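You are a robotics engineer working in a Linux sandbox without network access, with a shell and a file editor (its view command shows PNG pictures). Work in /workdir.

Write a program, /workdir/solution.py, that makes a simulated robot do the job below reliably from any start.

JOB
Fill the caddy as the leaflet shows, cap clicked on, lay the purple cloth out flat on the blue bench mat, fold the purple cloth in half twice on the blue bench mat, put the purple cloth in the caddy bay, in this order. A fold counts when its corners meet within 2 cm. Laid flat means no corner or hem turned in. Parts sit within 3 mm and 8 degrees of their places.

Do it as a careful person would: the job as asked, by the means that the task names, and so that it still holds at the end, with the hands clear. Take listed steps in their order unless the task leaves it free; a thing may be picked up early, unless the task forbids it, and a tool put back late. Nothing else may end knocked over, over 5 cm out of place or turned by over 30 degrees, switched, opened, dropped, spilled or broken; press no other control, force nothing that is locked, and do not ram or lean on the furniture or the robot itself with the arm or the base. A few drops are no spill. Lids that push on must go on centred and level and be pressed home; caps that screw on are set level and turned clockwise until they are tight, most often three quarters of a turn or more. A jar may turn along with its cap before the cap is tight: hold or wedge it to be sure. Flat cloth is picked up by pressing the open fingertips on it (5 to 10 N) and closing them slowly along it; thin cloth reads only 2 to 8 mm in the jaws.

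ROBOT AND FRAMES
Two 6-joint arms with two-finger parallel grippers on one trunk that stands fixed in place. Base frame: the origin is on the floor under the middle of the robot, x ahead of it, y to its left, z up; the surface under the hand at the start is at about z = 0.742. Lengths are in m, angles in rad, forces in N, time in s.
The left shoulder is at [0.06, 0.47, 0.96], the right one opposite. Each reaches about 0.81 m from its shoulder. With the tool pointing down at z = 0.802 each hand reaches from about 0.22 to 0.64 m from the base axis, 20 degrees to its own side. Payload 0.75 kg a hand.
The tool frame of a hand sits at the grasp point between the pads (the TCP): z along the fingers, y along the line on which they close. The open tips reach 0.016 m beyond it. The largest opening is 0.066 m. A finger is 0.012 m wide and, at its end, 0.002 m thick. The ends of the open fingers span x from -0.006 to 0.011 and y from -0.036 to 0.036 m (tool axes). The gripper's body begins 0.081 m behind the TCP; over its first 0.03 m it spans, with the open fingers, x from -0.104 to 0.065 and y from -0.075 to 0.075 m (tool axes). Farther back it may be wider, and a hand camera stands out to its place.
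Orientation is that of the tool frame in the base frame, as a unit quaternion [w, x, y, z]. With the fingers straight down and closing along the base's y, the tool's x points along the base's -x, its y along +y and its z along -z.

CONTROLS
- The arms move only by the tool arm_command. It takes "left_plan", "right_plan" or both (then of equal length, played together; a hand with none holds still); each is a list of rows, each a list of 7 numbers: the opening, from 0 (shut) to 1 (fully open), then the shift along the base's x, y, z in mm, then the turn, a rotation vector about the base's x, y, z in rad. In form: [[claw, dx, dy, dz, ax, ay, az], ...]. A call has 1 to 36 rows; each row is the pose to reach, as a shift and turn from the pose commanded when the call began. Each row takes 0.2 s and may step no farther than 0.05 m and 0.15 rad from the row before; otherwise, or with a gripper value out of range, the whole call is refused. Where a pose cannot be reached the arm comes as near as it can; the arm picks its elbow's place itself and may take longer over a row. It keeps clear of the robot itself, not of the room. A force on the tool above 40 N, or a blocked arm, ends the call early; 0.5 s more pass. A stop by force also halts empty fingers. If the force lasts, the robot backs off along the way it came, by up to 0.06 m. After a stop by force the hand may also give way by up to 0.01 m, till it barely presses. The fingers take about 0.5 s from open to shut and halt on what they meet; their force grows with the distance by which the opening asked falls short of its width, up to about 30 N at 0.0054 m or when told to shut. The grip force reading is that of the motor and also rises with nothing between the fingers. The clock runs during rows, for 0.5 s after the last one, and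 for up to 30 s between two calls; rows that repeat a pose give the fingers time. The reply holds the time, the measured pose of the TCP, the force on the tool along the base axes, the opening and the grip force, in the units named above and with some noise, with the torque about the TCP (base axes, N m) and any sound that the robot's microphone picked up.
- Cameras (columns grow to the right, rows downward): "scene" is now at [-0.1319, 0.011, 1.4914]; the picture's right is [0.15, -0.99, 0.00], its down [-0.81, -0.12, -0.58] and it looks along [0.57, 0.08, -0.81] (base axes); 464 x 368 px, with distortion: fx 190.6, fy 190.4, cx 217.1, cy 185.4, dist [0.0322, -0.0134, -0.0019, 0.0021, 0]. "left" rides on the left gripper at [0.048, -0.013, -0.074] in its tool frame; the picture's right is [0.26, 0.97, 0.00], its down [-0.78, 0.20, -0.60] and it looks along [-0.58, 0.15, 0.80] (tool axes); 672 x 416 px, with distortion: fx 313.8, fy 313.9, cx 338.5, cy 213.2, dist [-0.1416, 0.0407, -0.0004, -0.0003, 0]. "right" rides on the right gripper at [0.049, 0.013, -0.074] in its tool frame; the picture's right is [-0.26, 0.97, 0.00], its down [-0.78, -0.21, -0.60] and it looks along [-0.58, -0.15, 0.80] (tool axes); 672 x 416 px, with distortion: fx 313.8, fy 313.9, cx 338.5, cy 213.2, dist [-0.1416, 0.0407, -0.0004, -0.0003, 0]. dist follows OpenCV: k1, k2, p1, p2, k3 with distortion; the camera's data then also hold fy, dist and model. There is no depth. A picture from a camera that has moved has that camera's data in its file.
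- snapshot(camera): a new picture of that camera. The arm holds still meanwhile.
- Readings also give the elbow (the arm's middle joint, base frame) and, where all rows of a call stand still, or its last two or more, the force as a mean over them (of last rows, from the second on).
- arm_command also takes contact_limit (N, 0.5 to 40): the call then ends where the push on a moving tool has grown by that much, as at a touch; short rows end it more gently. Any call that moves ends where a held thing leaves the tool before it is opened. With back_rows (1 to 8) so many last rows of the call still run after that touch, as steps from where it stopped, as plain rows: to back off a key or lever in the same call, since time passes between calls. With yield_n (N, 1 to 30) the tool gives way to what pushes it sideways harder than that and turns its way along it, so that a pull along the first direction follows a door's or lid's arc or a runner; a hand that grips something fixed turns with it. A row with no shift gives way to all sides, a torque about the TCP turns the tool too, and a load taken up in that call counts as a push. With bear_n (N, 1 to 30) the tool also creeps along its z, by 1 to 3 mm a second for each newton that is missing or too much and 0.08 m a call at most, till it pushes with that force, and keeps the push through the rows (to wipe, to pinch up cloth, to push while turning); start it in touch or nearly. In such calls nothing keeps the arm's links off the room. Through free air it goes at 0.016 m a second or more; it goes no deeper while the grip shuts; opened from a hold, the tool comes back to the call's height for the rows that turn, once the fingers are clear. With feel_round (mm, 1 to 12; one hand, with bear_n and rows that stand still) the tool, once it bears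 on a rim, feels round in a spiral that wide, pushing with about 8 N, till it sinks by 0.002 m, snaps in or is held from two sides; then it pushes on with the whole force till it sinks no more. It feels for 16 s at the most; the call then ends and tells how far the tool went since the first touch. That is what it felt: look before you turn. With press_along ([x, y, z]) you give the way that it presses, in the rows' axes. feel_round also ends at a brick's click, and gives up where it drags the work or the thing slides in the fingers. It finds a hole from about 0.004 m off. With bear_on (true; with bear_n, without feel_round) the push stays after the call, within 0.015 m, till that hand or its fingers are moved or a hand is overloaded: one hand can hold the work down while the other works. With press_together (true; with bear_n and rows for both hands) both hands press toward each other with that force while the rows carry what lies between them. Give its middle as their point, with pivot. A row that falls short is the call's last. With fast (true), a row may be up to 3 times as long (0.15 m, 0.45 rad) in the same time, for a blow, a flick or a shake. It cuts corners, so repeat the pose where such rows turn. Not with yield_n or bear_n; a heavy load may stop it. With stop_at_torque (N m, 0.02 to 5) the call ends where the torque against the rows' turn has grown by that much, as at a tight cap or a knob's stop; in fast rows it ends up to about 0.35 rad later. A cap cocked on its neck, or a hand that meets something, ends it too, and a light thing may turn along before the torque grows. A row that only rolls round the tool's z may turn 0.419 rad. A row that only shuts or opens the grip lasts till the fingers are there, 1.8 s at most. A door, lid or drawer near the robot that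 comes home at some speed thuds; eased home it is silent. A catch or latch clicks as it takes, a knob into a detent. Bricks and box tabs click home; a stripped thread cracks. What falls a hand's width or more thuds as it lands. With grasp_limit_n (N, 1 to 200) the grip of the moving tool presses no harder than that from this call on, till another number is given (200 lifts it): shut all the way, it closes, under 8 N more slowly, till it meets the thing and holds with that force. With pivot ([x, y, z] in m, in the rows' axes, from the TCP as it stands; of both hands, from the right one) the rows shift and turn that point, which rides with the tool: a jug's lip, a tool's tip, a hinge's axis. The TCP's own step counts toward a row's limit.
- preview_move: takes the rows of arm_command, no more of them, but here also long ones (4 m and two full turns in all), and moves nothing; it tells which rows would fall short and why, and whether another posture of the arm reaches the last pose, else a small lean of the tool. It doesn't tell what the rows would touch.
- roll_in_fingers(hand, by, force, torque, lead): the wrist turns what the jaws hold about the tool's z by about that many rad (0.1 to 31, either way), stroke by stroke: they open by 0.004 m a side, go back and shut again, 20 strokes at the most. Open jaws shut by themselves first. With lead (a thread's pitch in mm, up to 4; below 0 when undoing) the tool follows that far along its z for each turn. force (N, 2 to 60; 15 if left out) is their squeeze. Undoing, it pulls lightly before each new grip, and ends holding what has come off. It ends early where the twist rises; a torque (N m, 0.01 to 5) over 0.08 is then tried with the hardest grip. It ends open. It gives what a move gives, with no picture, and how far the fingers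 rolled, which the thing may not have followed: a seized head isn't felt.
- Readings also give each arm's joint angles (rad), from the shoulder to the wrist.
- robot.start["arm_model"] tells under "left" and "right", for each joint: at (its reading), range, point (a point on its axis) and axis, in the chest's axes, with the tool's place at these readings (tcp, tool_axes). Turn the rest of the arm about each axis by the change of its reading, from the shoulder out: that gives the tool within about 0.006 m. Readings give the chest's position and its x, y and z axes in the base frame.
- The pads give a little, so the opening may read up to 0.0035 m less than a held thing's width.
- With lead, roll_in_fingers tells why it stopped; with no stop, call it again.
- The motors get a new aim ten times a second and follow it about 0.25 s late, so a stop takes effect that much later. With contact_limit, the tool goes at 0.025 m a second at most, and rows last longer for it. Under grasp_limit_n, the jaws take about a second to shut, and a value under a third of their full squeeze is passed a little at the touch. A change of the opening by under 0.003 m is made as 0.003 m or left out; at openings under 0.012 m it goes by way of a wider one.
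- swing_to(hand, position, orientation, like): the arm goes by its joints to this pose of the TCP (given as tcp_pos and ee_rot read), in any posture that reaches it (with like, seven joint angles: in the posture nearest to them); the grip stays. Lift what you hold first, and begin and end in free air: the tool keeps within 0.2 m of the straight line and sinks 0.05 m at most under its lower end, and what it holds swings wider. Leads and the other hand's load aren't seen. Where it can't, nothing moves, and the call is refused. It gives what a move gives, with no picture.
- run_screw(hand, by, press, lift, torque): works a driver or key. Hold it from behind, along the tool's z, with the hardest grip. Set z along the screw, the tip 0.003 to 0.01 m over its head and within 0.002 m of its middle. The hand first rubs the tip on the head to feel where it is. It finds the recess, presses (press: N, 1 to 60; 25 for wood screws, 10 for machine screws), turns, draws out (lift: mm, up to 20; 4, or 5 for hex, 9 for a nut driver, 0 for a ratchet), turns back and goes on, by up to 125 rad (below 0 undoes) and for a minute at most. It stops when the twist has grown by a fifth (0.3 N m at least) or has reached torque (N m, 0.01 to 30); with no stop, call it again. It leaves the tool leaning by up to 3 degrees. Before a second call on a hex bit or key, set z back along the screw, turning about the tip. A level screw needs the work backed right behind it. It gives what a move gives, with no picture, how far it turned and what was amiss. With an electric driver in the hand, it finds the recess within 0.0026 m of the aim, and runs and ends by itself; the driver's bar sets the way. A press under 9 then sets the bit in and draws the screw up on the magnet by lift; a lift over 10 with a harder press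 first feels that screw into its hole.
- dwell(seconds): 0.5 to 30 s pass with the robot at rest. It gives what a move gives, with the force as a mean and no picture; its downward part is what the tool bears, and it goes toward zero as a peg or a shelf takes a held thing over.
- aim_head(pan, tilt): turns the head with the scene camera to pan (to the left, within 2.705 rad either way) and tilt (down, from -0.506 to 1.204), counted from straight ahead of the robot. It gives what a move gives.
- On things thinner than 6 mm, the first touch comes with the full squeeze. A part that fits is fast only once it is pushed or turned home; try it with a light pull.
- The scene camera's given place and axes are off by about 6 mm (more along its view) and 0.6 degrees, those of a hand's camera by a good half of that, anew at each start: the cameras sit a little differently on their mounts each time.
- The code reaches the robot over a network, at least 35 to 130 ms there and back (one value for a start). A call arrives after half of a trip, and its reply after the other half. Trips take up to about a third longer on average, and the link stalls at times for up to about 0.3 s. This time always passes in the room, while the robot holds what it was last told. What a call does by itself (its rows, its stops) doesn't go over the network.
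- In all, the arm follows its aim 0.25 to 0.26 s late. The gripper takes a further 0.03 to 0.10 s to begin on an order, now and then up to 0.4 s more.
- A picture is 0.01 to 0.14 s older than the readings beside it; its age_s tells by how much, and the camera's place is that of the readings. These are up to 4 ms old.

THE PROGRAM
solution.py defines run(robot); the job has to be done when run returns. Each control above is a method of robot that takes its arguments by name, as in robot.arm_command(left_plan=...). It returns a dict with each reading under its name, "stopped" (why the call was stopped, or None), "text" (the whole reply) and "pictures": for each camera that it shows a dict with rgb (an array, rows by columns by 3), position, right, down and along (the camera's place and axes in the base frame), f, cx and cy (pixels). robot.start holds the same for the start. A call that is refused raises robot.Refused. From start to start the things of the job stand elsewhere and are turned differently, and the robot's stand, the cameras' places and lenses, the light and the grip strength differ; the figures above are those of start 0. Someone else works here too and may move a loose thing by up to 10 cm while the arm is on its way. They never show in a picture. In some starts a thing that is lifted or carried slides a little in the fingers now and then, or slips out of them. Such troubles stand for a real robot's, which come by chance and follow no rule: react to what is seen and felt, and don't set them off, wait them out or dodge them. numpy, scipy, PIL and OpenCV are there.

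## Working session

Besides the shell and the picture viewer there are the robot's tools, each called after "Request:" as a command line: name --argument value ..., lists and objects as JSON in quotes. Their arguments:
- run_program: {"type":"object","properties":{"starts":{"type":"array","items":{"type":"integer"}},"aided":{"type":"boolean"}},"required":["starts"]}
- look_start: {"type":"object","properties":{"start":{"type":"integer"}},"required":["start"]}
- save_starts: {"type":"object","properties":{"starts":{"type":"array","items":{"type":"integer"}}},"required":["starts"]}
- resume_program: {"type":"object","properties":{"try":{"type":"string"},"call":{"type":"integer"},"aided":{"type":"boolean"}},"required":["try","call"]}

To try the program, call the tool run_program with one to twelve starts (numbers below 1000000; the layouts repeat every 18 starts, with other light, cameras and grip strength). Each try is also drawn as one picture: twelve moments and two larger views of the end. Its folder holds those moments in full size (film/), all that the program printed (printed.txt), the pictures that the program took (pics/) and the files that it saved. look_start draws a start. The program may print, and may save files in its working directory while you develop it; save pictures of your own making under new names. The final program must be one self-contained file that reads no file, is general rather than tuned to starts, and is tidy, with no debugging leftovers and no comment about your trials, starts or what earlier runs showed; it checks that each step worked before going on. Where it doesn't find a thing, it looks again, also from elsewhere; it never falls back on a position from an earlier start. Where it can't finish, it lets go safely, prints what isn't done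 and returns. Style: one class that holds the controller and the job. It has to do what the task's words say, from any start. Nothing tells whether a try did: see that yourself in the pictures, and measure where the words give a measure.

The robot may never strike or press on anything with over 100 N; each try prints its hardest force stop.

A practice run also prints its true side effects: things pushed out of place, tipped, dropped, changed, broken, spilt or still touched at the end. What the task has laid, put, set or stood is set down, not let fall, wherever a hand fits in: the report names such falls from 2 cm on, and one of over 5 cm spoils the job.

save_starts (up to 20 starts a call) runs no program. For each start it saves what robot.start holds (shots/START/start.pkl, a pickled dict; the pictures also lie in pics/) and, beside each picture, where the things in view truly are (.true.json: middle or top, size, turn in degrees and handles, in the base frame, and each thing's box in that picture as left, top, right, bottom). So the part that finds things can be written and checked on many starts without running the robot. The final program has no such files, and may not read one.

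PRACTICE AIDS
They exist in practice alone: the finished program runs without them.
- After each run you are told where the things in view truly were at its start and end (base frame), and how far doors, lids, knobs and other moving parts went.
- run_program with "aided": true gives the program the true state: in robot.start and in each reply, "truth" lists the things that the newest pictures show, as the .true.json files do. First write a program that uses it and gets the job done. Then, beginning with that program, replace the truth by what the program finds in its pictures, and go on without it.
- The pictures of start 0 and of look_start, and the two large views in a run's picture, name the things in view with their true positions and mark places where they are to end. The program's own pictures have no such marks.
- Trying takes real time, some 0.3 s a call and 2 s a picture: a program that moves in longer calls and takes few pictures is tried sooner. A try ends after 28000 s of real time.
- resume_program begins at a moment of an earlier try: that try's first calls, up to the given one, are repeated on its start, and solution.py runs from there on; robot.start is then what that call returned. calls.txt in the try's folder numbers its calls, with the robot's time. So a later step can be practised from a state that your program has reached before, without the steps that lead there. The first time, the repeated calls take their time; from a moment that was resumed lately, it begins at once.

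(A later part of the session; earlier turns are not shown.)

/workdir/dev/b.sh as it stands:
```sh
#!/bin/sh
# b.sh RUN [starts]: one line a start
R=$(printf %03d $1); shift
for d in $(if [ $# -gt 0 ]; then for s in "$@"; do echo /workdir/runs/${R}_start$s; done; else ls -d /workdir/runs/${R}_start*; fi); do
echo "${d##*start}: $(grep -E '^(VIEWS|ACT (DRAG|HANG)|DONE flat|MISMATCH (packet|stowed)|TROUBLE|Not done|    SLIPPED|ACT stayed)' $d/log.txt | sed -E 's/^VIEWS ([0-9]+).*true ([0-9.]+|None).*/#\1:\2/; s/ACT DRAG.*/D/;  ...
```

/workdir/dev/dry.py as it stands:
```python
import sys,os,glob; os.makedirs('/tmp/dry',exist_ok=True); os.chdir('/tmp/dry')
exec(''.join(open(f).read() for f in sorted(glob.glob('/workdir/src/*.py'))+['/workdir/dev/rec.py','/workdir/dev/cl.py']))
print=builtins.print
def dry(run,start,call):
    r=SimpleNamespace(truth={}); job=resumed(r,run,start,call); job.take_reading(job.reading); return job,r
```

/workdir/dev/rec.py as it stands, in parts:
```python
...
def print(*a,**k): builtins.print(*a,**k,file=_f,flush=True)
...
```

Request:
run_program --starts '[502,503,504,505,506,507,508,509,510,511,512,513]' --aided true

```text
start 502: the program ran to its end; ended at 614 s after 289 calls; force stops 0; side effects: none; picture: runs/135_start502/film.png
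truly, at the start (base frame, m): screen cleaner bottle middle [0.549, -0.109, 0.791], turned -117.0 degrees; swab tube middle [0.661, -0.3, 0.784], turned -77.0 degrees; dust brush middle [0.616, -0.318, 0.793], turned -96.0 degrees; spray cap middle [0.627, -0.242, 0.756], turned -105.0 degrees; purple cloth middle [0.49, 0.391, 0.756], its own corners [[0.51, 0.469, 0.746], [0.453, 0.399, 0.741], [0.454, 0.267, 0.747], [0.608, 0.421, 0.741]], 28% lying open; blue bench mat top [0.555, -0.1, 0.742], turned -90.0 degrees; caddy bay top [0.401, -0.285, 0.746], turned -90.0 degrees; back cover middle [0.485, -0.705, 0.748], turned -95.0 degrees; phone frame middle [0.485, -0.805, 0.745], turned -86.0 degrees; main board middle [0.63, -0.705, 0.756], turned -90.0 degrees; charging board middle [0.63, -0.795, 0.756], turned -90.0 degrees; board rest middle [0.63, -0.705, 0.747], turned -90.0 degrees; slim battery middle [0.63, -0.615, 0.756], turned -90.0 degrees; leaflet middle [0.744, 0.037, 0.875], turned -103.0 degrees
truly, at the end (base frame, m): screen cleaner bottle middle [0.533, -0.225, 0.795], turned -127.0 degrees; swab tube middle [0.532, -0.285, 0.788], turned -56.0 degrees; dust brush middle [0.531, -0.346, 0.797], turned -116.0 degrees; spray cap middle [0.533, -0.225, 0.834], turned -101.0 degrees; purple cloth middle [0.379, -0.293, 0.755], its own corners [[0.441, -0.221, 0.749], [0.45, -0.217, 0.75], [0.439, -0.217, 0.754], [0.44, -0.224, 0.748]], 24% lying open; blue bench mat top [0.555, -0.1, 0.742], turned -90.0 degrees; caddy bay top [0.397, -0.285, 0.746], turned -90.0 degrees; red scrap tray middle [0.48, 0.62, 0.754], turned -90.0 degrees; back cover middle [0.485, -0.705, 0.748], turned -95.0 degrees; cleaning caddy middle [0.431, -0.285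, 0.757], turned -90.0 degrees; slim battery middle [0.63, -0.615, 0.756], turned -90.0 degrees; phone frame middle [0.485, -0.805, 0.745], turned -86.0 degrees

start 503: the program ran to its end; ended at 580 s after 260 calls; force stops 0; side effects: none; picture: runs/135_start503/film.png
truly, at the start (base frame, m): screen cleaner bottle middle [0.605, -0.136, 0.791], turned 180.0 degrees; swab tube middle [0.602, -0.365, 0.784], turned 58.0 degrees; dust brush middle [0.673, -0.45, 0.793], turned -91.0 degrees; spray cap middle [0.606, -0.421, 0.756], turned 139.0 degrees; purple cloth middle [0.393, 0.303, 0.76], its own corners [[0.432, 0.366, 0.745], [0.355, 0.314, 0.741], [0.329, 0.195, 0.746], [0.509, 0.316, 0.741]], 27% lying open; blue bench mat top [0.505, -0.2, 0.742], turned -90.0 degrees; caddy bay top [0.351, -0.385, 0.746], turned -90.0 degrees; back cover middle [0.435, -0.805, 0.748], turned -95.0 degrees; phone frame middle [0.435, -0.905, 0.745], turned -86.0 degrees; main board middle [0.58, -0.805, 0.756], turned -90.0 degrees; slim battery middle [0.58, -0.715, 0.756], turned -90.0 degrees; board rest middle [0.58, -0.805, 0.747], turned -90.0 degrees; charging board middle [0.58, -0.895, 0.756], turned -90.0 degrees
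truly, at the end (base frame, m): screen cleaner bottle middle [0.479, -0.331, 0.795], turned 151.0 degrees; swab tube middle [0.478, -0.391, 0.788], turned 86.0 degrees; dust brush middle [0.478, -0.45, 0.797], turned -61.0 degrees; spray cap middle [0.479, -0.331, 0.834], turned 121.0 degrees; purple cloth middle [0.336, -0.391, 0.761], its own corners [[0.426, -0.336, 0.747], [0.417, -0.338, 0.749], [0.409, -0.329, 0.752], [0.371, -0.32, 0.749]], 21% lying open; blue bench mat top [0.505, -0.2, 0.742], turned -90.0 degrees; caddy bay top [0.345, -0.388, 0.746], turned -91.0 degrees; red scrap tray middle [0.43, 0.52, 0.754], turned -90.0 degrees; cleaning caddy middle [0.379, -0.388, 0.757], turned -91.0 degrees; phone bezel middle [0.43, 0.745, 0.77], turned -90.0 degrees; cracked display middle [0.43, 0.745, 0.768], turned -90.0 degrees; rugged phone body middle [0.43, 0.745, 0.763], turned -90.0 degrees; orange bumper middle [0.496, 0.745, 0.771], turned -90.0 degrees; back cover middle [0.435, -0.805, 0.748], turned -95.0 degrees; slim battery middle [0.58, -0.715, 0.756], turned -90.0 degrees

start 504: the program ran to its end; ended at 1095 s after 475 calls; force stops 1, the hardest at 42 N; side effects: none; picture: runs/135_start504/film.png
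truly, at the start (base frame, m): screen cleaner bottle middle [0.642, -0.187, 0.791], turned -162.0 degrees; swab tube middle [0.524, -0.137, 0.784], turned 7.0 degrees; dust brush middle [0.622, -0.36, 0.793], turned -84.0 degrees; spray cap middle [0.526, -0.056, 0.756], turned 154.0 degrees; purple cloth middle [0.463, 0.302, 0.757], its own corners [[0.501, 0.352, 0.741], [0.418, 0.321, 0.741], [0.394, 0.194, 0.751], [0.58, 0.312, 0.741]], 27% lying open; blue bench mat top [0.555, -0.1, 0.742], turned -90.0 degrees; caddy bay top [0.401, -0.285, 0.746], turned -90.0 degrees; back cover middle [0.485, -0.705, 0.748], turned -95.0 degrees; phone frame middle [0.485, -0.805, 0.745], turned -86.0 degrees; main board middle [0.63, -0.705, 0.756], turned -90.0 degrees
truly, at the end (base frame, m): screen cleaner bottle middle [0.545, -0.23, 0.795], turned -174.0 degrees; swab tube middle [0.542, -0.291, 0.788], turned 18.0 degrees; dust brush middle [0.539, -0.351, 0.797], turned -98.0 degrees; spray cap middle [0.545, -0.23, 0.834], turned -176.0 degrees; purple cloth middle [0.335, 0.097, 0.753], its own corners [[0.383, 0.118, 0.743], [0.239, 0.163, 0.744], [0.327, -0.086, 0.743], [0.349, 0.138, 0.743]], 35% lying open; blue bench mat top [0.555, -0.1, 0.742], turned -90.0 degrees; caddy bay top [0.408, -0.283, 0.746], turned -93.0 degrees; cleaning caddy middle [0.442, -0.285, 0.757], turned -93.0 degrees; back cover middle [0.485, -0.705, 0.748], turned -95.0 degrees; slim battery middle [0.63, -0.615, 0.756], turned -90.0 degrees; phone frame middle [0.485, -0.805, 0.745], turned -86.0 degrees
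RuntimeError: wall time over

start 505: the program ran to its end; ended at 727 s after 313 calls; force stops 0; side effects: none; picture: runs/135_start505/film.png
truly, at the start (base frame, m): screen cleaner bottle middle [0.648, -0.327, 0.791], turned -80.0 degrees; swab tube middle [0.531, -0.343, 0.784], turned -100.0 degrees; dust brush middle [0.499, -0.453, 0.793], turned -108.0 degrees; spray cap middle [0.611, -0.434, 0.756], turned 99.0 degrees; purple cloth middle [0.441, 0.315, 0.755], its own corners [[0.45, 0.382, 0.748], [0.411, 0.316, 0.741], [0.44, 0.197, 0.741], [0.53, 0.372, 0.741]], 24% lying open; blue bench mat top [0.455, -0.15, 0.742], turned -90.0 degrees; caddy bay top [0.301, -0.335, 0.746], turned -90.0 degrees; cleaning caddy middle [0.335, -0.335, 0.757], turned -90.0 degrees; leaflet middle [0.69, -0.021, 0.875], turned -98.0 degrees
truly, at the end (base frame, m): screen cleaner bottle middle [0.426, -0.281, 0.795], turned -68.0 degrees; swab tube middle [0.426, -0.341, 0.788], turned -67.0 degrees; dust brush middle [0.426, -0.401, 0.797], turned -113.0 degrees; spray cap middle [0.426, -0.281, 0.834], turned 124.0 degrees; purple cloth middle [0.276, -0.346, 0.759], its own corners [[0.339, -0.346, 0.747], [0.372, -0.301, 0.747], [0.372, -0.296, 0.747], [0.284, -0.314, 0.749]], 23% lying open; blue bench mat top [0.455, -0.15, 0.742], turned -90.0 degrees; caddy bay top [0.291, -0.34, 0.746], turned -90.0 degrees; red scrap tray middle [0.38, 0.57, 0.754], turned -90.0 degrees; cleaning caddy middle [0.325, -0.34, 0.757], turned -90.0 degrees; back cover middle [0.385, -0.755, 0.748], turned -95.0 degrees; slim battery middle [0.53, -0.665, 0.756], turned -90.0 degrees; grey bumper middle [0.314, 0.795, 0.771], turned -90.0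 degrees; phone bezel middle [0.38, 0.795, 0.77], turned -90.0 degrees; cracked display middle [0.38, 0.795, 0.768], turned -90.0 degrees; rugged phone body middle [0.38, 0.795, 0.763], turned -90.0 degrees; main board middle [0.53, -0.755, 0.756], turned -90.0 degrees

start 506: the program ran to its end; ended at 600 s after 263 calls; force stops 0; side effects: none; picture: runs/135_start506/film.png
truly, at the start (base frame, m): screen cleaner bottle middle [0.667, -0.368, 0.791], turned 75.0 degrees; swab tube middle [0.611, -0.435, 0.784], turned -158.0 degrees; dust brush middle [0.513, -0.465, 0.793], turned -114.0 degrees; spray cap middle [0.558, -0.4, 0.756], turned -14.0 degrees; purple cloth middle [0.383, 0.35, 0.755], its own corners [[0.433, 0.407, 0.746], [0.349, 0.379, 0.741], [0.28, 0.267, 0.741], [0.485, 0.322, 0.741]], 26% lying open; blue bench mat top [0.455, -0.15, 0.742], turned -90.0 degrees; caddy bay top [0.301, -0.335, 0.746], turned -90.0 degrees; back cover middle [0.385, -0.755, 0.748], turned -95.0 degrees; leaflet middle [0.657, -0.084, 0.875], turned -105.0 degrees; phone frame middle [0.385, -0.855, 0.745], turned -86.0 degrees; main board middle [0.53, -0.755, 0.756], turned -90.0 degrees; charging board middle [0.53, -0.845, 0.756], turned -90.0 degrees; board rest middle [0.53, -0.755, 0.747], turned -90.0 degrees; cleaning caddy middle [0.335, -0.335, 0.757], turned -90.0 degrees; slim battery middle [0.53, -0.665, 0.756], turned -90.0 degrees
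truly, at the end (base frame, m): screen cleaner bottle middle [0.429, -0.278, 0.795], turned 86.0 degrees; swab tube middle [0.429, -0.339, 0.788], turned -113.0 degrees; dust brush middle [0.428, -0.399, 0.797], turned -89.0 degrees; spray cap middle [0.429, -0.278, 0.834], turned 81.0 degrees; purple cloth middle [0.282, -0.35, 0.758], its own corners [[0.354, -0.3, 0.747], [0.369, -0.283, 0.75], [0.364, -0.279, 0.747], [0.316, -0.288, 0.747]], 26% lying open; blue bench mat top [0.455, -0.15, 0.742], turned -90.0 degrees; caddy bay top [0.295, -0.338, 0.746], turned -90.0 degrees; red scrap tray middle [0.38, 0.57, 0.754], turned -90.0 degrees; cleaning caddy middle [0.329, -0.338, 0.757], turned -90.0 degrees; back cover middle [0.385, -0.755, 0.748], turned -95.0 degrees; slim battery middle [0.53, -0.665, 0.756], turned -90.0 degrees; grey bumper middle [0.313, 0.795, 0.771], turned -90.0 degrees; phone bezel middle [0.38, 0.795, 0.77], turned -90.0 degrees; cracked display middle [0.38, 0.795, 0.768], turned -90.0 degrees; rugged phone body middle [0.38, 0.795, 0.763], turned -90.0 degrees; main board middle [0.53, -0.755, 0.756], turned -90.0 degrees

start 507: the program ran to its end; ended at 586 s after 256 calls; force stops 0; side effects: none; picture: runs/135_start507/film.png
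truly, at the start (base frame, m): screen cleaner bottle middle [0.497, -0.221, 0.791], turned -124.0 degrees; swab tube middle [0.463, -0.109, 0.784], turned 174.0 degrees; dust brush middle [0.633, -0.418, 0.793], turned -111.0 degrees; spray cap middle [0.602, -0.463, 0.756], turned 102.0 degrees; purple cloth middle [0.394, 0.218, 0.756], its own corners [[0.4, 0.283, 0.741], [0.35, 0.211, 0.741], [0.391, 0.088, 0.75], [0.49, 0.283, 0.741]], 27% lying open; blue bench mat top [0.505, -0.2, 0.742], turned -90.0 degrees; caddy bay top [0.351, -0.385, 0.746], turned -90.0 degrees; cleaning caddy middle [0.385, -0.385, 0.757], turned -90.0 degrees; leaflet middle [0.741, -0.175, 0.875], turned -93.0 degrees
truly, at the end (base frame, m): screen cleaner bottle middle [0.483, -0.327, 0.795], turned -135.0 degrees; swab tube middle [0.482, -0.386, 0.788], turned 171.0 degrees; dust brush middle [0.482, -0.447, 0.797], turned -103.0 degrees; spray cap middle [0.483, -0.327, 0.834], turned 121.0 degrees; purple cloth middle [0.334, -0.406, 0.762], its own corners [[0.416, -0.358, 0.747], [0.422, -0.352, 0.748], [0.413, -0.343, 0.753], [0.386, -0.38, 0.747]], 22% lying open; blue bench mat top [0.505, -0.2, 0.742], turned -90.0 degrees; caddy bay top [0.348, -0.386, 0.746], turned -91.0 degrees; red scrap tray middle [0.43, 0.52, 0.754], turned -90.0 degrees; cleaning caddy middle [0.382, -0.386, 0.757], turned -91.0 degrees; grey bumper middle [0.364, 0.745, 0.771], turned -90.0 degrees; phone bezel middle [0.43, 0.745, 0.77], turned -90.0 degrees; cracked display middle [0.43, 0.745, 0.768], turned -90.0 degrees; rugged phone body middle [0.43, 0.745, 0.763], turned -90.0 degrees; orange bumper middle [0.496, 0.745, 0.771], turned -90.0 degrees; back cover middle [0.435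, -0.805, 0.748], turned -95.0 degrees; slim battery middle [0.58, -0.715, 0.756], turned -90.0 degrees

start 508: the program ran to its end; ended at 748 s after 319 calls; force stops 0; side effects: none; picture: runs/135_start508/film.png
truly, at the start (base frame, m): screen cleaner bottle middle [0.631, -0.42, 0.791], turned -35.0 degrees; swab tube middle [0.455, -0.118, 0.784], turned 104.0 degrees; dust brush middle [0.559, -0.341, 0.793], turned -82.0 degrees; spray cap middle [0.516, -0.353, 0.756], turned -91.0 degrees; purple cloth middle [0.394, 0.265, 0.756], its own corners [[0.419, 0.337, 0.75], [0.363, 0.265, 0.741], [0.354, 0.151, 0.743], [0.487, 0.291, 0.741]], 23% lying open; blue bench mat top [0.455, -0.15, 0.742], turned -90.0 degrees; caddy bay top [0.301, -0.335, 0.746], turned -90.0 degrees; cleaning caddy middle [0.335, -0.335, 0.757], turned -90.0 degrees; leaflet middle [0.646, -0.018, 0.875], turned -89.0 degrees; slim battery middle [0.53, -0.665, 0.756], turned -90.0 degrees
truly, at the end (base frame, m): screen cleaner bottle middle [0.427, -0.28, 0.795], turned -14.0 degrees; swab tube middle [0.428, -0.339, 0.788], turned 110.0 degrees; dust brush middle [0.428, -0.399, 0.797], turned -56.0 degrees; spray cap middle [0.427, -0.28, 0.834], turned -78.0 degrees; purple cloth middle [0.281, -0.348, 0.762], its own corners [[0.35, -0.281, 0.747], [0.35, -0.278, 0.749], [0.346, -0.273, 0.749], [0.339, -0.311, 0.747]], 21% lying open; blue bench mat top [0.455, -0.15, 0.742], turned -90.0 degrees; caddy bay top [0.294, -0.338, 0.746], turned -90.0 degrees; red scrap tray middle [0.38, 0.57, 0.754], turned -90.0 degrees; cleaning caddy middle [0.328, -0.339, 0.757], turned -90.0 degrees; back cover middle [0.385, -0.755, 0.748],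 turned -95.0 degrees; slim battery middle [0.53, -0.665, 0.756], turned -90.0 degrees; grey bumper middle [0.314, 0.795, 0.771], turned -90.0 degrees; phone bezel middle [0.38, 0.795, 0.77], turned -90.0 degrees; cracked display middle [0.38, 0.795, 0.768], turned -90.0 degrees; rugged phone body middle [0.38, 0.795, 0.763], turned -90.0 degrees; orange bumper middle [0.446, 0.795, 0.771], turned -90.0 degrees

start 509: the program ran to its end; ended at 573 s after 262 calls; force stops 0; side effects: none; picture: runs/135_start509/film.png
truly, at the start (base frame, m): screen cleaner bottle middle [0.647, -0.424, 0.791], turned -117.0 degrees; swab tube middle [0.618, -0.549, 0.784], turned -84.0 degrees; dust brush middle [0.651, -0.476, 0.793], turned -113.0 degrees; spray cap middle [0.559, -0.263, 0.756], turned 166.0 degrees; purple cloth middle [0.451, 0.186, 0.754], its own corners [[0.46, 0.247, 0.744], [0.408, 0.181, 0.741], [0.442, 0.055, 0.743], [0.541, 0.257, 0.741]], 29% lying open; blue bench mat top [0.555, -0.25, 0.742], turned -90.0 degrees; caddy bay top [0.401, -0.435, 0.746], turned -90.0 degrees; cleaning caddy middle [0.435, -0.435, 0.757], turned -90.0 degrees; leaflet middle [0.792, -0.29, 0.875], turned -91.0 degrees
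truly, at the end (base frame, m): screen cleaner bottle middle [0.529, -0.377, 0.795], turned -68.0 degrees; swab tube middle [0.528, -0.436, 0.788], turned -28.0 degrees; dust brush middle [0.528, -0.497, 0.797], turned -116.0 degrees; spray cap middle [0.529, -0.377, 0.834], turned 154.0 degrees; purple cloth middle [0.375, -0.45, 0.761], its own corners [[0.443, -0.403, 0.747], [0.449, -0.421, 0.747], [0.459, -0.38, 0.747], [0.427, -0.439, 0.747]], 23% lying open; blue bench mat top [0.555, -0.25, 0.742], turned -90.0 degrees; caddy bay top [0.395, -0.437, 0.746], turned -90.0 degrees; cleaning caddy middle [0.429, -0.437, 0.757], turned -90.0 degrees; red scrap tray middle [0.48, 0.47, 0.754], turned -90.0 degrees; grey bumper middle [0.414, 0.695, 0.771], turned -90.0 degrees; phone bezel middle [0.48, 0.695, 0.77], turned -90.0 degrees; cracked display middle [0.48, 0.695, 0.768], turned -90.0 degrees; rugged phone body middle [0.48, 0.695, 0.763], turned -90.0 degrees; orange bumper middle [0.546, 0.695, 0.771], turned -90.0 degrees

start 510: the program ran to its end; ended at 579 s after 258 calls; force stops 0; side effects: none; picture: runs/135_start510/film.png
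truly, at the start (base frame, m): screen cleaner bottle middle [0.472, -0.297, 0.791], turned 28.0 degrees; swab tube middle [0.611, -0.378, 0.784], turned 118.0 degrees; dust brush middle [0.638, -0.473, 0.793], turned -91.0 degrees; spray cap middle [0.565, -0.447, 0.756], turned -152.0 degrees; purple cloth middle [0.426, 0.267, 0.757], its own corners [[0.435, 0.346, 0.747], [0.392, 0.273, 0.741], [0.416, 0.135, 0.741], [0.525, 0.319, 0.741]], 27% lying open; blue bench mat top [0.455, -0.25, 0.742], turned -90.0 degrees; caddy bay top [0.301, -0.435, 0.746], turned -90.0 degrees; leaflet middle [0.649, -0.087, 0.875], turned -100.0 degrees; cleaning caddy middle [0.335, -0.435, 0.757], turned -90.0 degrees
truly, at the end (base frame, m): screen cleaner bottle middle [0.43, -0.377, 0.795], turned 34.0 degrees; swab tube middle [0.429, -0.436, 0.788], turned 158.0 degrees; dust brush middle [0.431, -0.498, 0.797], turned -81.0 degrees; spray cap middle [0.43, -0.377, 0.834], turned -149.0 degrees; purple cloth middle [0.276, -0.44, 0.755], its own corners [[0.33, -0.37, 0.747], [0.35, -0.357, 0.749], [0.342, -0.355, 0.757], [0.356, -0.404, 0.748]], 26% lying open; blue bench mat top [0.455, -0.25, 0.742], turned -90.0 degrees; caddy bay top [0.296, -0.439, 0.746], turned -89.0 degrees; cleaning caddy middle [0.33, -0.438, 0.757], turned -89.0 degrees; red scrap tray middle [0.38, 0.47, 0.754], turned -90.0 degrees; grey bumper middle [0.314, 0.695, 0.771], turned -90.0 degrees; phone bezel middle [0.38, 0.695, 0.77], turned -90.0 degrees; cracked display middle [0.38, 0.695, 0.768], turned -90.0 degrees; rugged phone body middle [0.38, 0.695, 0.763], turned -90.0 degrees; orange bumper middle [0.446, 0.695, 0.771], turned -90.0 degrees; slim battery middle [0.53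, -0.765, 0.756], turned -90.0 degrees

start 511: the program ran to its end; ended at 587 s after 264 calls; force stops 0; side effects: none; picture: runs/135_start511/film.png
truly, at the start (base frame, m): screen cleaner bottle middle [0.524, -0.116, 0.791], turned -113.0 degrees; swab tube middle [0.557, -0.457, 0.784], turned -145.0 degrees; dust brush middle [0.55, -0.333, 0.793], turned -67.0 degrees; spray cap middle [0.564, -0.403, 0.756], turned 70.0 degrees; purple cloth middle [0.367, 0.273, 0.756], its own corners [[0.397, 0.337, 0.743], [0.324, 0.292, 0.741], [0.297, 0.167, 0.747], [0.485, 0.293, 0.741]], 29% lying open; blue bench mat top [0.455, -0.15, 0.742], turned -90.0 degrees; caddy bay top [0.301, -0.335, 0.746], turned -90.0 degrees; cleaning caddy middle [0.335, -0.335, 0.757], turned -90.0 degrees; leaflet middle [0.688, -0.062, 0.875], turned -93.0 degrees
truly, at the end (base frame, m): screen cleaner bottle middle [0.434, -0.277, 0.795], turned -123.0 degrees; swab tube middle [0.433, -0.337, 0.788], turned -98.0 degrees; dust brush middle [0.433, -0.397, 0.797], turned -56.0 degrees; spray cap middle [0.434, -0.277, 0.834], turned -139.0 degrees; purple cloth middle [0.286, -0.349, 0.76], its own corners [[0.376, -0.287, 0.747], [0.269, -0.331, 0.752], [0.371, -0.317, 0.755], [0.324, -0.277, 0.747]], 24% lying open; blue bench mat top [0.455, -0.15, 0.742], turned -90.0 degrees; caddy bay top [0.299, -0.337, 0.746], turned -91.0 degrees; red scrap tray middle [0.38, 0.57, 0.754], turned -90.0 degrees; cleaning caddy middle [0.333, -0.337, 0.757], turned -91.0 degrees; back cover middle [0.385, -0.755, 0.748], turned -95.0 degrees; slim battery middle [0.53, -0.665, 0.756], turned -90.0 degrees; phone bezel middle [0.38, 0.795, 0.77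], turned -90.0 degrees; cracked display middle [0.38, 0.795, 0.768], turned -90.0 degrees; rugged phone body middle [0.38, 0.795, 0.763], turned -90.0 degrees; orange bumper middle [0.446, 0.795, 0.771], turned -90.0 degrees; main board middle [0.53, -0.755, 0.756], turned -90.0 degrees

start 512: the program ran to its end; ended at 1287 s after 532 calls; force stops 0; side effects: cc cloth is still touched; picture: runs/135_start512/film.png
truly, at the start (base frame, m): screen cleaner bottle middle [0.514, -0.4, 0.791], turned 173.0 degrees; swab tube middle [0.541, -0.299, 0.784], turned -7.0 degrees; dust brush middle [0.579, -0.499, 0.793], turned -111.0 degrees; spray cap middle [0.544, -0.203, 0.756], turned -149.0 degrees; purple cloth middle [0.407, 0.27, 0.757], its own corners [[0.433, 0.34, 0.744], [0.38, 0.269, 0.741], [0.334, 0.165, 0.741], [0.518, 0.299, 0.741]], 29% lying open; blue bench mat top [0.455, -0.2, 0.742], turned -90.0 degrees; caddy bay top [0.301, -0.385, 0.746], turned -90.0 degrees; cleaning caddy middle [0.335, -0.385, 0.757], turned -90.0 degrees; slim battery middle [0.53, -0.715, 0.756], turned -90.0 degrees; leaflet middle [0.678, -0.149, 0.875], turned -90.0 degrees
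truly, at the end (base frame, m): screen cleaner bottle middle [0.43, -0.325, 0.795], turned -176.0 degrees; swab tube middle [0.429, -0.386, 0.788], turned 14.0 degrees; dust brush middle [0.429, -0.445, 0.797], turned -118.0 degrees; spray cap middle [0.43, -0.325, 0.834], turned -175.0 degrees; purple cloth middle [0.352, 0.004, 0.746], its own corners [[0.263, -0.124, 0.743], [0.456, -0.133, 0.743], [0.513, 0.118, 0.743], [0.223, 0.166, 0.743]], 79% lying open; blue bench mat top [0.455, -0.2, 0.742], turned -90.0 degrees; caddy bay top [0.295, -0.385, 0.746], turned -90.0 degrees; leaflet middle [0.681, -0.149, 0.875], turned -89.0 degrees; cleaning caddy middle [0.329, -0.385, 0.757], turned -90.0 degrees; red scrap tray middle [0.38, 0.52, 0.754], turned -90.0 degrees
RuntimeError: wall time over

start 513: the program ran to its end; ended at 570 s after 260 calls; force stops 0; side effects: none; picture: runs/135_start513/film.png
truly, at the start (base frame, m): screen cleaner bottle middle [0.522, -0.335, 0.791], turned -36.0 degrees; swab tube middle [0.415, -0.062, 0.784], turned 108.0 degrees; dust brush middle [0.638, -0.372, 0.793], turned -108.0 degrees; spray cap middle [0.471, -0.143, 0.756], turned 44.0 degrees; purple cloth middle [0.378, 0.302, 0.758], its own corners [[0.41, 0.368, 0.745], [0.345, 0.301, 0.741], [0.339, 0.184, 0.743], [0.489, 0.315, 0.741]], 26% lying open; blue bench mat top [0.455, -0.15, 0.742], turned -90.0 degrees; caddy bay top [0.301, -0.335, 0.746], turned -90.0 degrees; cleaning caddy middle [0.335, -0.335, 0.757], turned -90.0 degrees; leaflet middle [0.72, -0.133, 0.875], turned -91.0 degrees
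truly, at the end (base frame, m): screen cleaner bottle middle [0.432, -0.278, 0.795], turned -27.0 degrees; swab tube middle [0.43, -0.339, 0.788], turned 108.0 degrees; dust brush middle [0.43, -0.398, 0.797], turned 170.0 degrees; spray cap middle [0.432, -0.278, 0.834], turned 33.0 degrees; purple cloth middle [0.285, -0.341, 0.759], its own corners [[0.348, -0.308, 0.747], [0.352, -0.273, 0.747], [0.353, -0.255, 0.747], [0.31, -0.335, 0.749]], 24% lying open; blue bench mat top [0.455, -0.15, 0.742], turned -90.0 degrees; caddy bay top [0.296, -0.337, 0.746], turned -91.0 degrees; red scrap tray middle [0.38, 0.57, 0.754], turned -90.0 degrees; cleaning caddy middle [0.33, -0.337, 0.757], turned -91.0 degrees; back cover middle [0.385, -0.755, 0.748], turned -95.0 degrees; slim battery middle [0.53, -0.665, 0.756], turned -90.0 degrees; main board middle [0.53, -0.755, 0.756], turned -90.0 degrees; board rest middle [0.53, -0.755, 0.747], turned -90.0 degrees
```

```bash
cd /workdir && sh dev/b.sh 135; for s in $(seq 502 513); do echo == $s; grep -E "^PHASE (held|gone|patted)|stayed|MISMATCH (packet|end)|LAYERS|TROUBLE|ACT packet" runs/135_start$s/log.txt | cut -c1-200 | head -14; done
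```

```text
502: #140:0.28 D #158:0.42 out #186:0.99 in #212:1.0 FLAT[297. 299. 295. 295.] st0.0 #262:0.26 packet=10 #286:0.24 stowed=12 
503: #111:0.27 D #129:0.4 out #157:0.92 in #184:1.0 FLAT[298. 298. 293. 294.] st0.0 #232:0.27 packet=17 #257:0.21 stowed=57 
504: #113:0.27 D #132:0.4 in #159:0.44 out T:pinch took no cloth #190:0.45 D #208:0.24 D #227:0.29 D #246:0.29 out #274:0.29 D #292:0.43 in #319:0.44 D #338:0.21 D T:cloth is not where it was #345:0.21 D #364:0.3 out T:cloth was not carried all the way #393:0.3 D #418:0.29 D #438:0.33 D #458:0.33 D 
505: #112:0.24 D #131:0.36 out #158:0.9 in #185:0.99 in #212:1.0 in #239:1.0 FLAT[279. 299. 297. 287.] st0.0 #288:0.26 packet=20 #310:0.23 stowed=90 
506: #113:0.26 D #132:0.39 out #160:0.92 in #186:1.0 FLAT[296. 298. 295. 295.] st0.0 #235:0.27 packet=17 #260:0.26 stowed=53 
507: #110:0.27 D #129:0.41 out #156:0.92 in #183:0.99 FLAT[297. 299. 287. 295.] st0.0 #231:0.26 packet=17 #253:0.22 stowed=46 
508: #114:0.23 D #138:0.39 out #165:0.88 in #191:0.98 out #219:0.93 in #245:0.99 FLAT[296. 296. 286. 297.] st0.0 #293:0.26 packet=12 #316:0.21 stowed=39 
509: #114:0.29 D #134:0.38 out #162:0.98 in #189:1.0 FLAT[297. 298. 296. 295.] st0.0 #236:0.26 packet=15 #259:0.23 stowed=67 
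510: #111:0.27 D #129:0.37 out #157:0.92 in #183:1.0 FLAT[294. 299. 294. 295.] st0.0 #232:0.27 packet=21 #255:0.26 stowed=52 
511: #116:0.29 D #134:0.38 out #162:0.81 in #189:0.99 FLAT[296. 299. 295. 290.] st0.0 #238:0.27 packet=134 #261:0.24 stowed=116 
512: #114:0.29 D #133:0.39 out #160:0.88 in #187:0.9 out #214:0.89 in #241:0.99 in #268:0.93 in #295:1.0 in #322:1.0 in #349:0.89 D #367:0.63 out #395:0.91 out #422:0.86 out T:cloth is not where it was #432:0.86 D #450:0.61 out #478:0.89 D #496:0.7 in #523:0.79 out 
513: #113:0.26 D #131:0.41 out #159:0.98 in #186:1.0 FLAT[296. 298. 296. 297.] st0.0 #235:0.26 packet=35 #257:0.24 stowed=91 
== 502
ACT stayed 0.0 0.01 0.0031
PHASE held (-35, 29, 21) (-14, 6, 3) (-36, 24, 30) (-34, 23, 33) (-21, -1, 1)
PHASE gone (-10, 6, 66) (-14, 5, 3) (-14, -1, 12) (-13, 2, 14) (-21, -1, 1)
PHASE patted (-25, 15, 78) (-14, 6, 3) (-13, -3, 5) (-14, 1, 7) (-21, -1, 1)
MISMATCH packet [4, 6, 9, 9, 10, 10] z [3, 5, 7, 1]
ACT packet [149. 150. 159. 150.] [3. 4. 3. 2.]
LAYERS before 86 52 [(186, 0, 3), (193, 6, 5), (190, 4, 7), (186, 10, 1)] 0.066
LAYERS pinched 87 16 [(166, 2, 3), (172, 5, 4), (168, 6, 6), (168, 11, 1)] 0.0037
LAYERS hanging 45 270 [(32, 15, 121), (51, 26, 122), (51, 31, 134), (30, 16, 116)] 0.0037
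LAYERS over 45 68 [(126, 26, 7), (136, 25, 8), (125, 29, 12), (123, 24, 5)] 0.0037
LAYERS down 45 25 [(153, 20, 7), (162, 16, 9), (153, 22, 12), (150, 18, 6)] 0.0037
MISMATCH end [3, 7, 9, 10, 12, 12] z [7, 8, 12, 6]
== 503
ACT stayed 0.0 0.34 0.003
PHASE held (-32, 30, 22) (-12, 0, 3) (-21, 13, 12) (-28, 25, 33) (-12, 6, 1)
PHASE gone (-12, 9, 66) (-12, -1, 2) (-17, 4, 4) (-23, 10, 25) (-12, 6, 1)
PHASE patted (-26, 16, 78) (-12, -1, 2) (-18, 0, 4) (-23, 6, 12) (-12, 6, 1)
MISMATCH packet [7, 7, 9, 11, 15, 17] z [2, 4, 12, 1]
ACT packet [154. 153. 154. 152.] [3. 4. 3. 2.]
LAYERS before 87 49 [(194, -2, 2), (189, 2, 4), (181, 2, 12), (189, -6, 1)] 0.0656
LAYERS pinched 87 17 [(174, 4, 3), (169, 9, 4), (161, 10, 12), (172, 5, 1)] 0.005
LAYERS hanging 45 275 [(56, 1, 128), (67, 2, 138), (72, 0, 148), (28, 14, 109)] 0.0046
LAYERS over 44 66 [(159, -23, 5), (151, -22, 6), (155, -9, 6), (128, 29, 7)] 0.0046
LAYERS down 44 25 [(170, -18, 5), (163, -14, 7), (164, -2, 9), (143, 32, 7)] 0.0046
MISMATCH end [9, 12, 19, 39, 49, 57] z [5, 7, 10, 7]
== 504
TROUBLE the pinch took no cloth
TROUBLE the cloth is not where it was
TROUBLE the cloth was not carried all the way
== 505
ACT stayed 0.0 0.45 0.0026
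PHASE held (-35, 29, 20) (-15, -5, 7) (-27, 23, 35) (-34, 27, 41) (-19, 0, 1)
PHASE gone (-9, 7, 67) (-16, -7, 3) (-1, -8, 8) (-9, -6, 12) (-18, -1, 1)
PHASE patted (-26, 15, 75) (-16, -7, 2) (0, -9, 4) (-10, -10, 8) (-18, -1, 1)
MISMATCH packet [6, 9, 11, 14, 16, 20] z [2, 4, 8, 1]
ACT packet [156. 158. 150. 141.] [4. 5. 1. 4.]
LAYERS before 81 48 [(184, 10, 2), (196, 0, 4), (191, 8, 8), (179, 8, 1)] 0.0659
LAYERS pinched 82 26 [(166, -1, 2), (176, -10, 3), (172, -2, 7), (163, 0, 1)] 0.0031
LAYERS hanging 46 278 [(18, 8, 140), (40, -12, 133), (44, -3, 136), (6, 22, 121)] 0.003
LAYERS over 45 66 [(82, -35, 5), (150, -32, 5), (155, -27, 5), (78, 28, 11)] 0.003
LAYERS down 45 26 [(109, -36, 6), (160, -28, 5), (164, -24, 5), (94, 26, 5)] 0.003
MISMATCH end [5, 56, 60, 64, 89, 90] z [5, 5, 5, 7]
== 506
ACT stayed 0.0 0.69 0.0026
PHASE held (-36, 28, 21) (-12, -4, 2) (-20, 14, 34) (-27, 22, 35) (-12, -1, 1)
PHASE gone (-10, 8, 68) (-11, -1, 3) (1, -7, 1) (-10, -5, 10) (-13, 0, 1)
PHASE patted (-24, 14, 80) (-11, -1, 2) (1, -9, 1) (-11, -9, 3) (-13, 0, 1)
MISMATCH packet [2, 8, 9, 12, 15, 17] z [2, 1, 3, 1]
ACT packet [163. 159. 153. 139.] [5. 5. 2. 5.]
LAYERS before 86 45 [(184, 2, 2), (199, -1, 1), (190, 7, 3), (182, 3, 1)] 0.0658
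LAYERS pinched 86 14 [(167, 11, 2), (180, 10, 1), (172, 18, 2), (165, 12, 1)] 0.0027
LAYERS hanging 45 278 [(44, -15, 133), (48, -11, 121), (57, -3, 130), (11, 15, 120)] 0.0027
LAYERS over 44 66 [(131, -14, 5), (152, -12, 8), (153, -5, 5), (109, 21, 5)] 0.0027
LAYERS down 45 24 [(155, -19, 5), (177, -18, 8), (177, -11, 5), (137, 17, 5)] 0.0027
MISMATCH end [7, 23, 23, 40, 49, 53] z [5, 8, 5, 5]
== 507
ACT stayed 0.0 0.39 0.0017
PHASE held (-35, 27, 22) (-8, -1, 3) (-31, 23, 34) (-25, 17, 27) (-8, 13, 1)
PHASE gone (-13, 8, 68) (-6, 4, 6) (-8, -1, 8) (-11, 14, 16) (-8, 16, 1)
PHASE patted (-25, 14, 79) (-6, 4, 5) (-8, -1, 7) (-10, 13, 7) (-8, 16, 1)
MISMATCH packet [5, 7, 10, 12, 14, 17] z [5, 7, 7, 1]
ACT packet [157. 151. 157. 148.] [2. 7. 4. 0.]
LAYERS before 85 46 [(192, 2, 5), (194, 6, 7), (183, -2, 7), (182, -5, 1)] 0.0661
LAYERS pinched 87 33 [(166, -5, 4), (166, -3, 8), (152, -8, 15), (157, -13, 1)] 0.0043
LAYERS hanging 45 273 [(35, -28, 128), (57, -25, 137), (61, -14, 155), (-4, -10, 121)] 0.0041
LAYERS over 45 67 [(119, -26, 5), (127, -27, 8), (126, -9, 14), (82, -20, 5)] 0.0041
LAYERS down 45 25 [(146, -25, 5), (153, -26, 7), (154, -12, 11), (109, -19, 5)] 0.0041
MISMATCH end [9, 14, 16, 37, 46, 46] z [5, 6, 11, 5]
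== 508
ACT stayed 0.0 0.44 0.0023
PHASE held (-36, 27, 27) (-3, -3, 2) (-30, 21, 32) (-34, 25, 36) (-9, -1, 1)
PHASE gone (-14, 4, 74) (-4, -4, 2) (-3, -5, 13) (-9, -1, 15) (-10, 0, 1)
PHASE patted (-25, 14, 80) (-4, -4, 2) (-2, -6, 8) (-8, -4, 10) (-10, 0, 1)
MISMATCH packet [7, 7, 7, 9, 10, 12] z [2, 8, 10, 1]
ACT packet [152. 156. 154. 147.] [2. 8. 3. 2.]
LAYERS before 107 45 [(197, -2, 2), (200, -2, 8), (193, 1, 10), (190, 0, 1)] 0.0659
LAYERS pinched 109 30 [(173, -1, 2), (174, 2, 5), (168, 5, 7), (168, 2, 1)] 0.0027
LAYERS hanging 46 276 [(57, -6, 131), (70, -13, 141), (74, -6, 147), (25, -17, 122)] 0.0027
LAYERS over 44 67 [(144, -15, 5), (144, -18, 6), (157, -1, 5), (114, -27, 5)] 0.0023
LAYERS down 45 25 [(163, 2, 5), (165, 4, 7), (165, 11, 7), (135, -10, 5)] 0.0023
MISMATCH end [4, 6, 9, 32, 35, 39] z [5, 7, 7, 5]
== 509
ACT stayed 0.0 0.49 0.0033
PHASE held (-33, 28, 23) (-5, -3, 2) (-16, 15, 32) (-22, 19, 39) (-8, 4, 1)
PHASE gone (-10, 8, 71) (-5, -3, 2) (-1, -7, 3) (-5, 0, 10) (-8, 4, 1)
PHASE patted (-25, 17, 73) (-5, -2, 2) (-1, -9, 1) (-4, -5, 4) (-8, 5, 1)
MISMATCH packet [4, 6, 7, 8, 11, 15] z [2, 1, 4, 1]
ACT packet [161. 147. 158. 145.] [2. 6. 4. 8.]
LAYERS before 83 49 [(195, 4, 2), (203, 6, 1), (198, 5, 4), (188, 2, 1)] 0.0659
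LAYERS pinched 84 31 [(170, 8, 2), (173, 11, 2), (167, 15, 5), (164, 6, 1)] 0.0048
LAYERS hanging 45 271 [(20, -15, 111), (33, -22, 114), (52, -11, 122), (-12, -21, 116)] 0.0044
LAYERS over 44 66 [(120, -16, 6), (110, -32, 5), (150, -20, 5), (84, -30, 5)] 0.0044
LAYERS down 45 25 [(147, -14, 5), (139, -31, 5), (175, -9, 5), (110, -28, 5)] 0.0044
MISMATCH end [19, 28, 28, 39, 42, 67] z [5, 5, 5, 5]
== 510
ACT stayed 0.0 0.87 0.0024
PHASE held (-34, 29, 24) (-6, -7, 2) (-22, 12, 39) (-32, 19, 40) (-9, -6, 1)
PHASE gone (-10, 10, 71) (-7, -7, 1) (10, -10, 4) (-2, -4, 27) (-10, -5, -1)
PHASE patted (-25, 16, 75) (-7, -7, 1) (10, -10, 1) (1, -12, 7) (-10, -5, -1)
MISMATCH packet [4, 11, 12, 15, 18, 21] z [1, 1, 7, -1]
ACT packet [162. 160. 153. 140.] [5. 6. 2. 4.]
LAYERS before 84 49 [(189, 14, 1), (203, 4, 1), (199, 12, 7), (186, 15, -1)] 0.0655
LAYERS pinched 85 36 [(168, 12, 2), (182, 1, 4), (178, 10, 8), (166, 13, 1)] 0.0026
LAYERS hanging 46 274 [(53, 25, 131), (65, 17, 118), (77, 22, 128), (34, 1, 116)] 0.0026
LAYERS over 46 66 [(135, 20, 5), (157, 9, 6), (154, 16, 14), (121, -21, 6)] 0.0026
LAYERS down 46 23 [(157, 28, 5), (181, 23, 6), (176, 31, 14), (152, -15, 6)] 0.0026
MISMATCH end [11, 22, 24, 43, 47, 52] z [5, 7, 15, 6]
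== 511
ACT stayed 0.0 0.67 0.0072
PHASE held (-37, 28, 21) (-16, -12, 2) (-133, 54, 3) (-25, 13, 30) (-19, -11, 1)
PHASE gone (-15, 11, 70) (-16, -12, 2) (-133, 54, 3) (-16, 9, 13) (-19, -11, 1)
PHASE patted (-25, 14, 80) (-17, -14, 3) (-133, 54, 3) (-19, 7, 5) (-19, -11, 1)
MISMATCH packet [4, 18, 21, 123, 131, 134] z [3, 3, 5, 1]
ACT packet [165. 149. 161. 154.] [ 3.  5.  6. 13.]
LAYERS before 83 47 [(207, 21, 3), (78, 58, 3), (191, 8, 5), (203, 20, 1)] 0.066
LAYERS pinched 84 14 [(180, 21, 2), (51, 46, 7), (166, 14, 4), (178, 23, 1)] 0.003
LAYERS hanging 45 276 [(79, -3, 133), (31, 27, 238), (88, -16, 174), (22, 31, 106)] 0.003
LAYERS over 44 66 [(160, -3, 5), (52, 26, 35), (129, -20, 11), (116, 36, 5)] 0.003
LAYERS down 44 24 [(174, -11, 5), (70, 29, 12), (151, -30, 14), (141, 31, 5)] 0.003
MISMATCH end [31, 53, 62, 77, 103, 116] z [5, 10, 13, 5]
== 512
TROUBLE the cloth is not where it was
== 513
ACT stayed 0.0 0.65 0.0026
PHASE held (-37, 30, 20) (-11, -7, 2) (-24, 23, 31) (-32, 31, 39) (-15, -6, 1)
PHASE gone (-10, 7, 64) (-9, -6, 4) (10, 12, 8) (-7, 0, 31) (-15, -6, 1)
PHASE patted (-25, 17, 80) (-9, -6, 3) (10, 17, 9) (1, 0, 8) (-15, -6, 1)
MISMATCH packet [6, 13, 19, 19, 30, 35] z [3, 9, 8, 1]
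ACT packet [152. 166. 156. 140.] [15.  7.  3.  5.]
LAYERS before 80 47 [(190, 3, 3), (185, -26, 9), (192, -9, 8), (186, 8, 1)] 0.066
LAYERS pinched 82 28 [(167, -7, 2), (165, -35, 6), (170, -17, 7), (164, -2, 1)] 0.0032
LAYERS hanging 45 278 [(35, -13, 135), (53, 2, 124), (71, 5, 132), (-1, -27, 113)] 0.0032
LAYERS over 44 67 [(121, -17, 5), (154, 0, 5), (173, 14, 5), (81, -8, 7)] 0.0032
LAYERS down 45 25 [(144, -20, 5), (171, 1, 5), (184, 15, 5), (98, -13, 7)] 0.0032
MISMATCH end [18, 35, 47, 53, 75, 91] z [5, 5, 5, 7]
```

```bash
cd /workdir && python3 - <<'EOF'
import re
for s in (502,506,510,512,504):
    w=0;out=[];nxt=100
    for l in open(f'runs/135_start{s}/log.txt'):
        m=re.match(r'\s+#(\d+) t=([\d.]+).* w=([\d.]+)',l)
        if m:
            w+=float(m.group(3))
            if float(m.group(2))>nxt: out.append((int(m.group(1)),nxt,round(w))); nxt+=100
    print(s,out,round(w))
EOF
grep -n -A30 "ACT packet" runs/135_start506/log.txt | cut -c1-150; ls runs/135_start506/ runs/135_start506/film | head -30; sed -n '225,240p' runs/135_start506/calls.txt | cut -c1-120; cat dev/e66.py; cat dev/ortho.py | head -30
```

```text
502 [(50, 100, 74), (116, 200, 148), (161, 300, 271), (201, 400, 442), (240, 500, 590), (284, 600, 797)] 804
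506 [(43, 100, 74), (106, 200, 141), (148, 300, 316), (185, 400, 455), (222, 500, 642)] 793
510 [(58, 100, 72), (114, 200, 138), (149, 300, 310), (188, 400, 428), (224, 500, 619)] 739
512 [(55, 100, 77), (115, 200, 141), (157, 300, 321), (194, 400, 419), (229, 500, 588), (267, 600, 743), (305, 700, 892), (339, 800, 1040), (380, 900, 1157), (420, 1000, 1298), (460, 1100, 1383), (499, 1200, 1511)] 1609
504 [(60, 100, 70), (121, 200, 162), (160, 300, 368), (205, 400, 512), (245, 500, 712), (283, 600, 930), (322, 700, 1105), (361, 800, 1255), (394, 900, 1391), (436, 1000, 1560)] 1675
421:ACT packet [163. 159. 153. 139.] [5. 5. 2. 5.]
422-  #238 t=543.4 arm_command l n=19 p=[0.2963, 0.4717, 1.0249] F=[2.6, 0.5, 0.7] gap=0.066 gf=0.1  w=2.9 
423-  #239 t=548.1 arm_command r n=19 p=[0.4672, -0.0169, 0.8033] F=[-3.9, -3.8, 0.6] gap=0.0658 gf=0.0  w=2.5 
424-  #240 snapshot {'camera': 'right'}
425-    look [-0.  -0.1 -0.2 -0.4 -0.9  0.4  0.   0.   0.   0.   0.   0. ] 13 17 caddy 1.0
426-ACT lean 0.3999999999999998 [0.4779 2.5738]
427-  #241 snapshot {'camera': 'right'}
428-LAYERS before 86 45 [(184, 2, 2), (199, -1, 1), (190, 7, 3), (182, 3, 1)] 0.0658
429-  #242 t=550.0 arm_command r n=4 p=[0.4717, -0.0095, 0.7752] F=[-4.6, -4.0, 1.7] gap=0.0658 gf=0.0  w=1.1 
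430-  #243 t=551.9 arm_command r n=6 p=[0.4738, -0.0075, 0.7609] F=[-0.6, -0.3, 1.9] gap=0.066 gf=0.3  w=2.4 
431-     down [array([1.4, 1.7, 0.1])]
432-  #244 t=553.3 arm_command r n=4 p=[0.4742, -0.007, 0.761] F=[-2.8, -4.0, 7.4] gap=0.066 gf=0.7 {'bear_n': 6, 'press_along': [0, 0, -1]} w=2.1 
433-  #245 t=554.6 arm_command r n=3 p=[0.4741, -0.0072, 0.7604] F=[-5.8, -6.4, 6.8] gap=0.0656 gf=0.0 {'bear_n': 6, 'press_along': [0, 0, -1]} w=2.9 
434-  #246 t=560.5 arm_command r n=16 p=[0.4761, -0.0056, 0.7603] F=[1.4, 1.1, 0.0] gap=0.0048 gf=0.7 {'bear_n': 6, 'press_along': [0, 0, -1]} w=19.5 
435-  #247 t=562.7 arm_command r n=3 p=[0.4773, -0.0046, 0.7606] F=[-3.3, -4.5, 7.4] gap=0.0027 gf=30.7 {'bear_n': 6, 'press_along': [0, 0, -1]} w=7.1
436-  #248 t=564.4 arm_command r n=5 p=[0.4752, -0.0059, 0.7722] F=[2.8, 2.8, -2.5] gap=0.0027 gf=30.7  w=5.0 
437-    pinched [0.0027]
438-  #249 snapshot {'camera': 'right'}
439-LAYERS pinched 86 14 [(167, 11, 2), (180, 10, 1), (172, 18, 2), (165, 12, 1)] 0.0027
440-  #250 t=572.8 arm_command r n=36 p=[0.3588, -0.2715, 1.0374] F=[1.7, 3.1, 1.1] gap=0.0027 gf=31.3  w=25.2 
441-  #251 t=573.6 arm_command r n=1 p=[0.359, -0.2735, 1.0372] F=[3.0, 2.2, 1.0] gap=0.0027 gf=30.7  w=1.9 
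442-  #252 snapshot {'camera': 'right'}
443-LAYERS hanging 45 278 [(44, -15, 133), (48, -11, 121), (57, -3, 130), (11, 15, 120)] 0.0027
444-  #253 t=579.8 arm_command r n=26 p=[0.2555, -0.3743, 0.8244] F=[0.1, -0.2, 2.5] gap=0.0027 gf=30.9  w=14.5 
445-  #254 snapshot {'camera': 'right'}
446-LAYERS over 44 66 [(131, -14, 5), (152, -12, 8), (153, -5, 5), (109, 21, 5)] 0.0027
447-  #255 t=582.0 arm_command r n=7 p=[0.2395, -0.389, 0.7807] F=[-1.8, -1.0, 0.8] gap=0.0027 gf=31.1  w=6.1 
448-  #256 snapshot {'camera': 'right'}
449-LAYERS down 45 24 [(155, -19, 5), (177, -18, 8), (177, -11, 5), (137, 17, 5)] 0.0027
450-  #257 t=584.2 arm_command r n=4 p=[0.2402, -0.3887, 0.7802] F=[-1.5, -1.9, 0.9] gap=0.0296 gf=0.1  w=5.6 
451-  #258 t=586.4 arm_command r n=8 p=[0.2482, -0.3819, 0.8695] F=[0.9, -0.7, -1.9] gap=0.0296 gf=0.0  w=3.3 
runs/135_start506/:
calls.txt
film
film.png
log.pkl
log.txt
pics
printed.txt
solution.py

runs/135_start506/film:
00_0s.png
01_23s.png
02_57s.png
03_95s.png
04_123s.png
05_157s.png
06_197s.png
07_236s.png
08_296s.png
09_394s.png
10_500s.png
11_600s.png
225 504.7 s snapshot
226 511.8 s arm_command
227 520.1 s arm_command
228 522.0 s arm_command
229 523.4 s arm_command
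230 525.2 s arm_command
231 526.8 s arm_command
232 528.9 s arm_command
233 529.0 s snapshot
234 532.5 s arm_command
235 532.6 s snapshot
236 538.0 s arm_command
237 538.1 s snapshot
238 543.4 s arm_command
239 548.1 s arm_command
240 548.2 s snapshot
def main(r):
    job=self=which(r,[(118,2,95)]); job.spent=[]
    job.robot.snapshot(camera='left')
    C=truec(job)[:,:2]; c=C.mean(0); corners=C[np.argsort((np.arctan2(*(C-c).T[::-1]))%(2*np.pi))]
    near,along=job.folding_place()
    job.fold_once(corners,near,along)
    along=job.fold_again(near,along)
    job.stow(along)
# ortho.py RUN:START:idx,idx ... : top views of the cloth from logged pictures, with true corners and found corners
exec(open('/workdir/dev/dry.py').read())
sys.path.insert(0,'/workdir/dev')
from view import load,rgb as _rgb,sheet
def views_of(run,start,idx,log=None):
    log=log or load(run,start); out=[]
    for k in idx:
        job,r=dry(run,start,k); (c,p),=log[k][2]['pictures'].items(); v=job.make_view(c,dict(p,rgb=_rgb(p))); job.register(v); out.append(v)
    return out,job,r
def topview(views,o,C=None,half=0.24,cell=0.0012,label=''):
    c=o.centre; grid=ground_grid(c-half,c+half,cell,BENCH+0.002); acc=0; W=1e-9
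    for v in views:
        px=project(v,grid); w=sample(v.clear,px)*(0.3/np.linalg.norm(grid-v.pose[:3,3],axis=-1))**12
        acc=acc+w[...,None]*np.stack([sample(np.ascontiguousarray(v.rgb[...,i]),px) for i in (2,1,0)],-1); W=W+w
    im=np.ascontiguousarray(np.clip(acc/W[...,None]*1.2,0,255).astype(np.uint8)[::-1,::-1]); n=im.shape[0]
    P=lambda p: tuple(int(x) for x in (n-1-(np.array(p[:2])-(c-half))/cell)[::-1])
    for k in cloth_corners(o): cv2.circle(im,P(k.point),6,(0,255,0),1); cv2.putText(im,f'{k.score:.2f}',np.add(P(k.point),(6,14)),0,0.4,(0,255,0),1)
    for i,p in enumerate(C if C is not None else []): cv2.circle(im,P(p),2,(0,255,255),-1); cv2.putText(im,str(i),np.add(P(p),(-12,-4)),0,0.5,(0,255,255),1)
    cv2.putText(im,label,(4,16),0,0.55,(255,255,255),1); return im
if __name__=='__main__':
    ims=[]
    for a in sys.argv[2:]:
        run,start,idx=a.split(':'); V,job,r=views_of(int(run),int(start),[int(k) for k in idx.split(',')])
        ims.append(topview(V,cloth_outline(V),np.array(r.truth['purple cloth']['own_corners']),label=a))
    sheet(ims,int(sys.argv[1]),'/workdir/pics/a.png')
```

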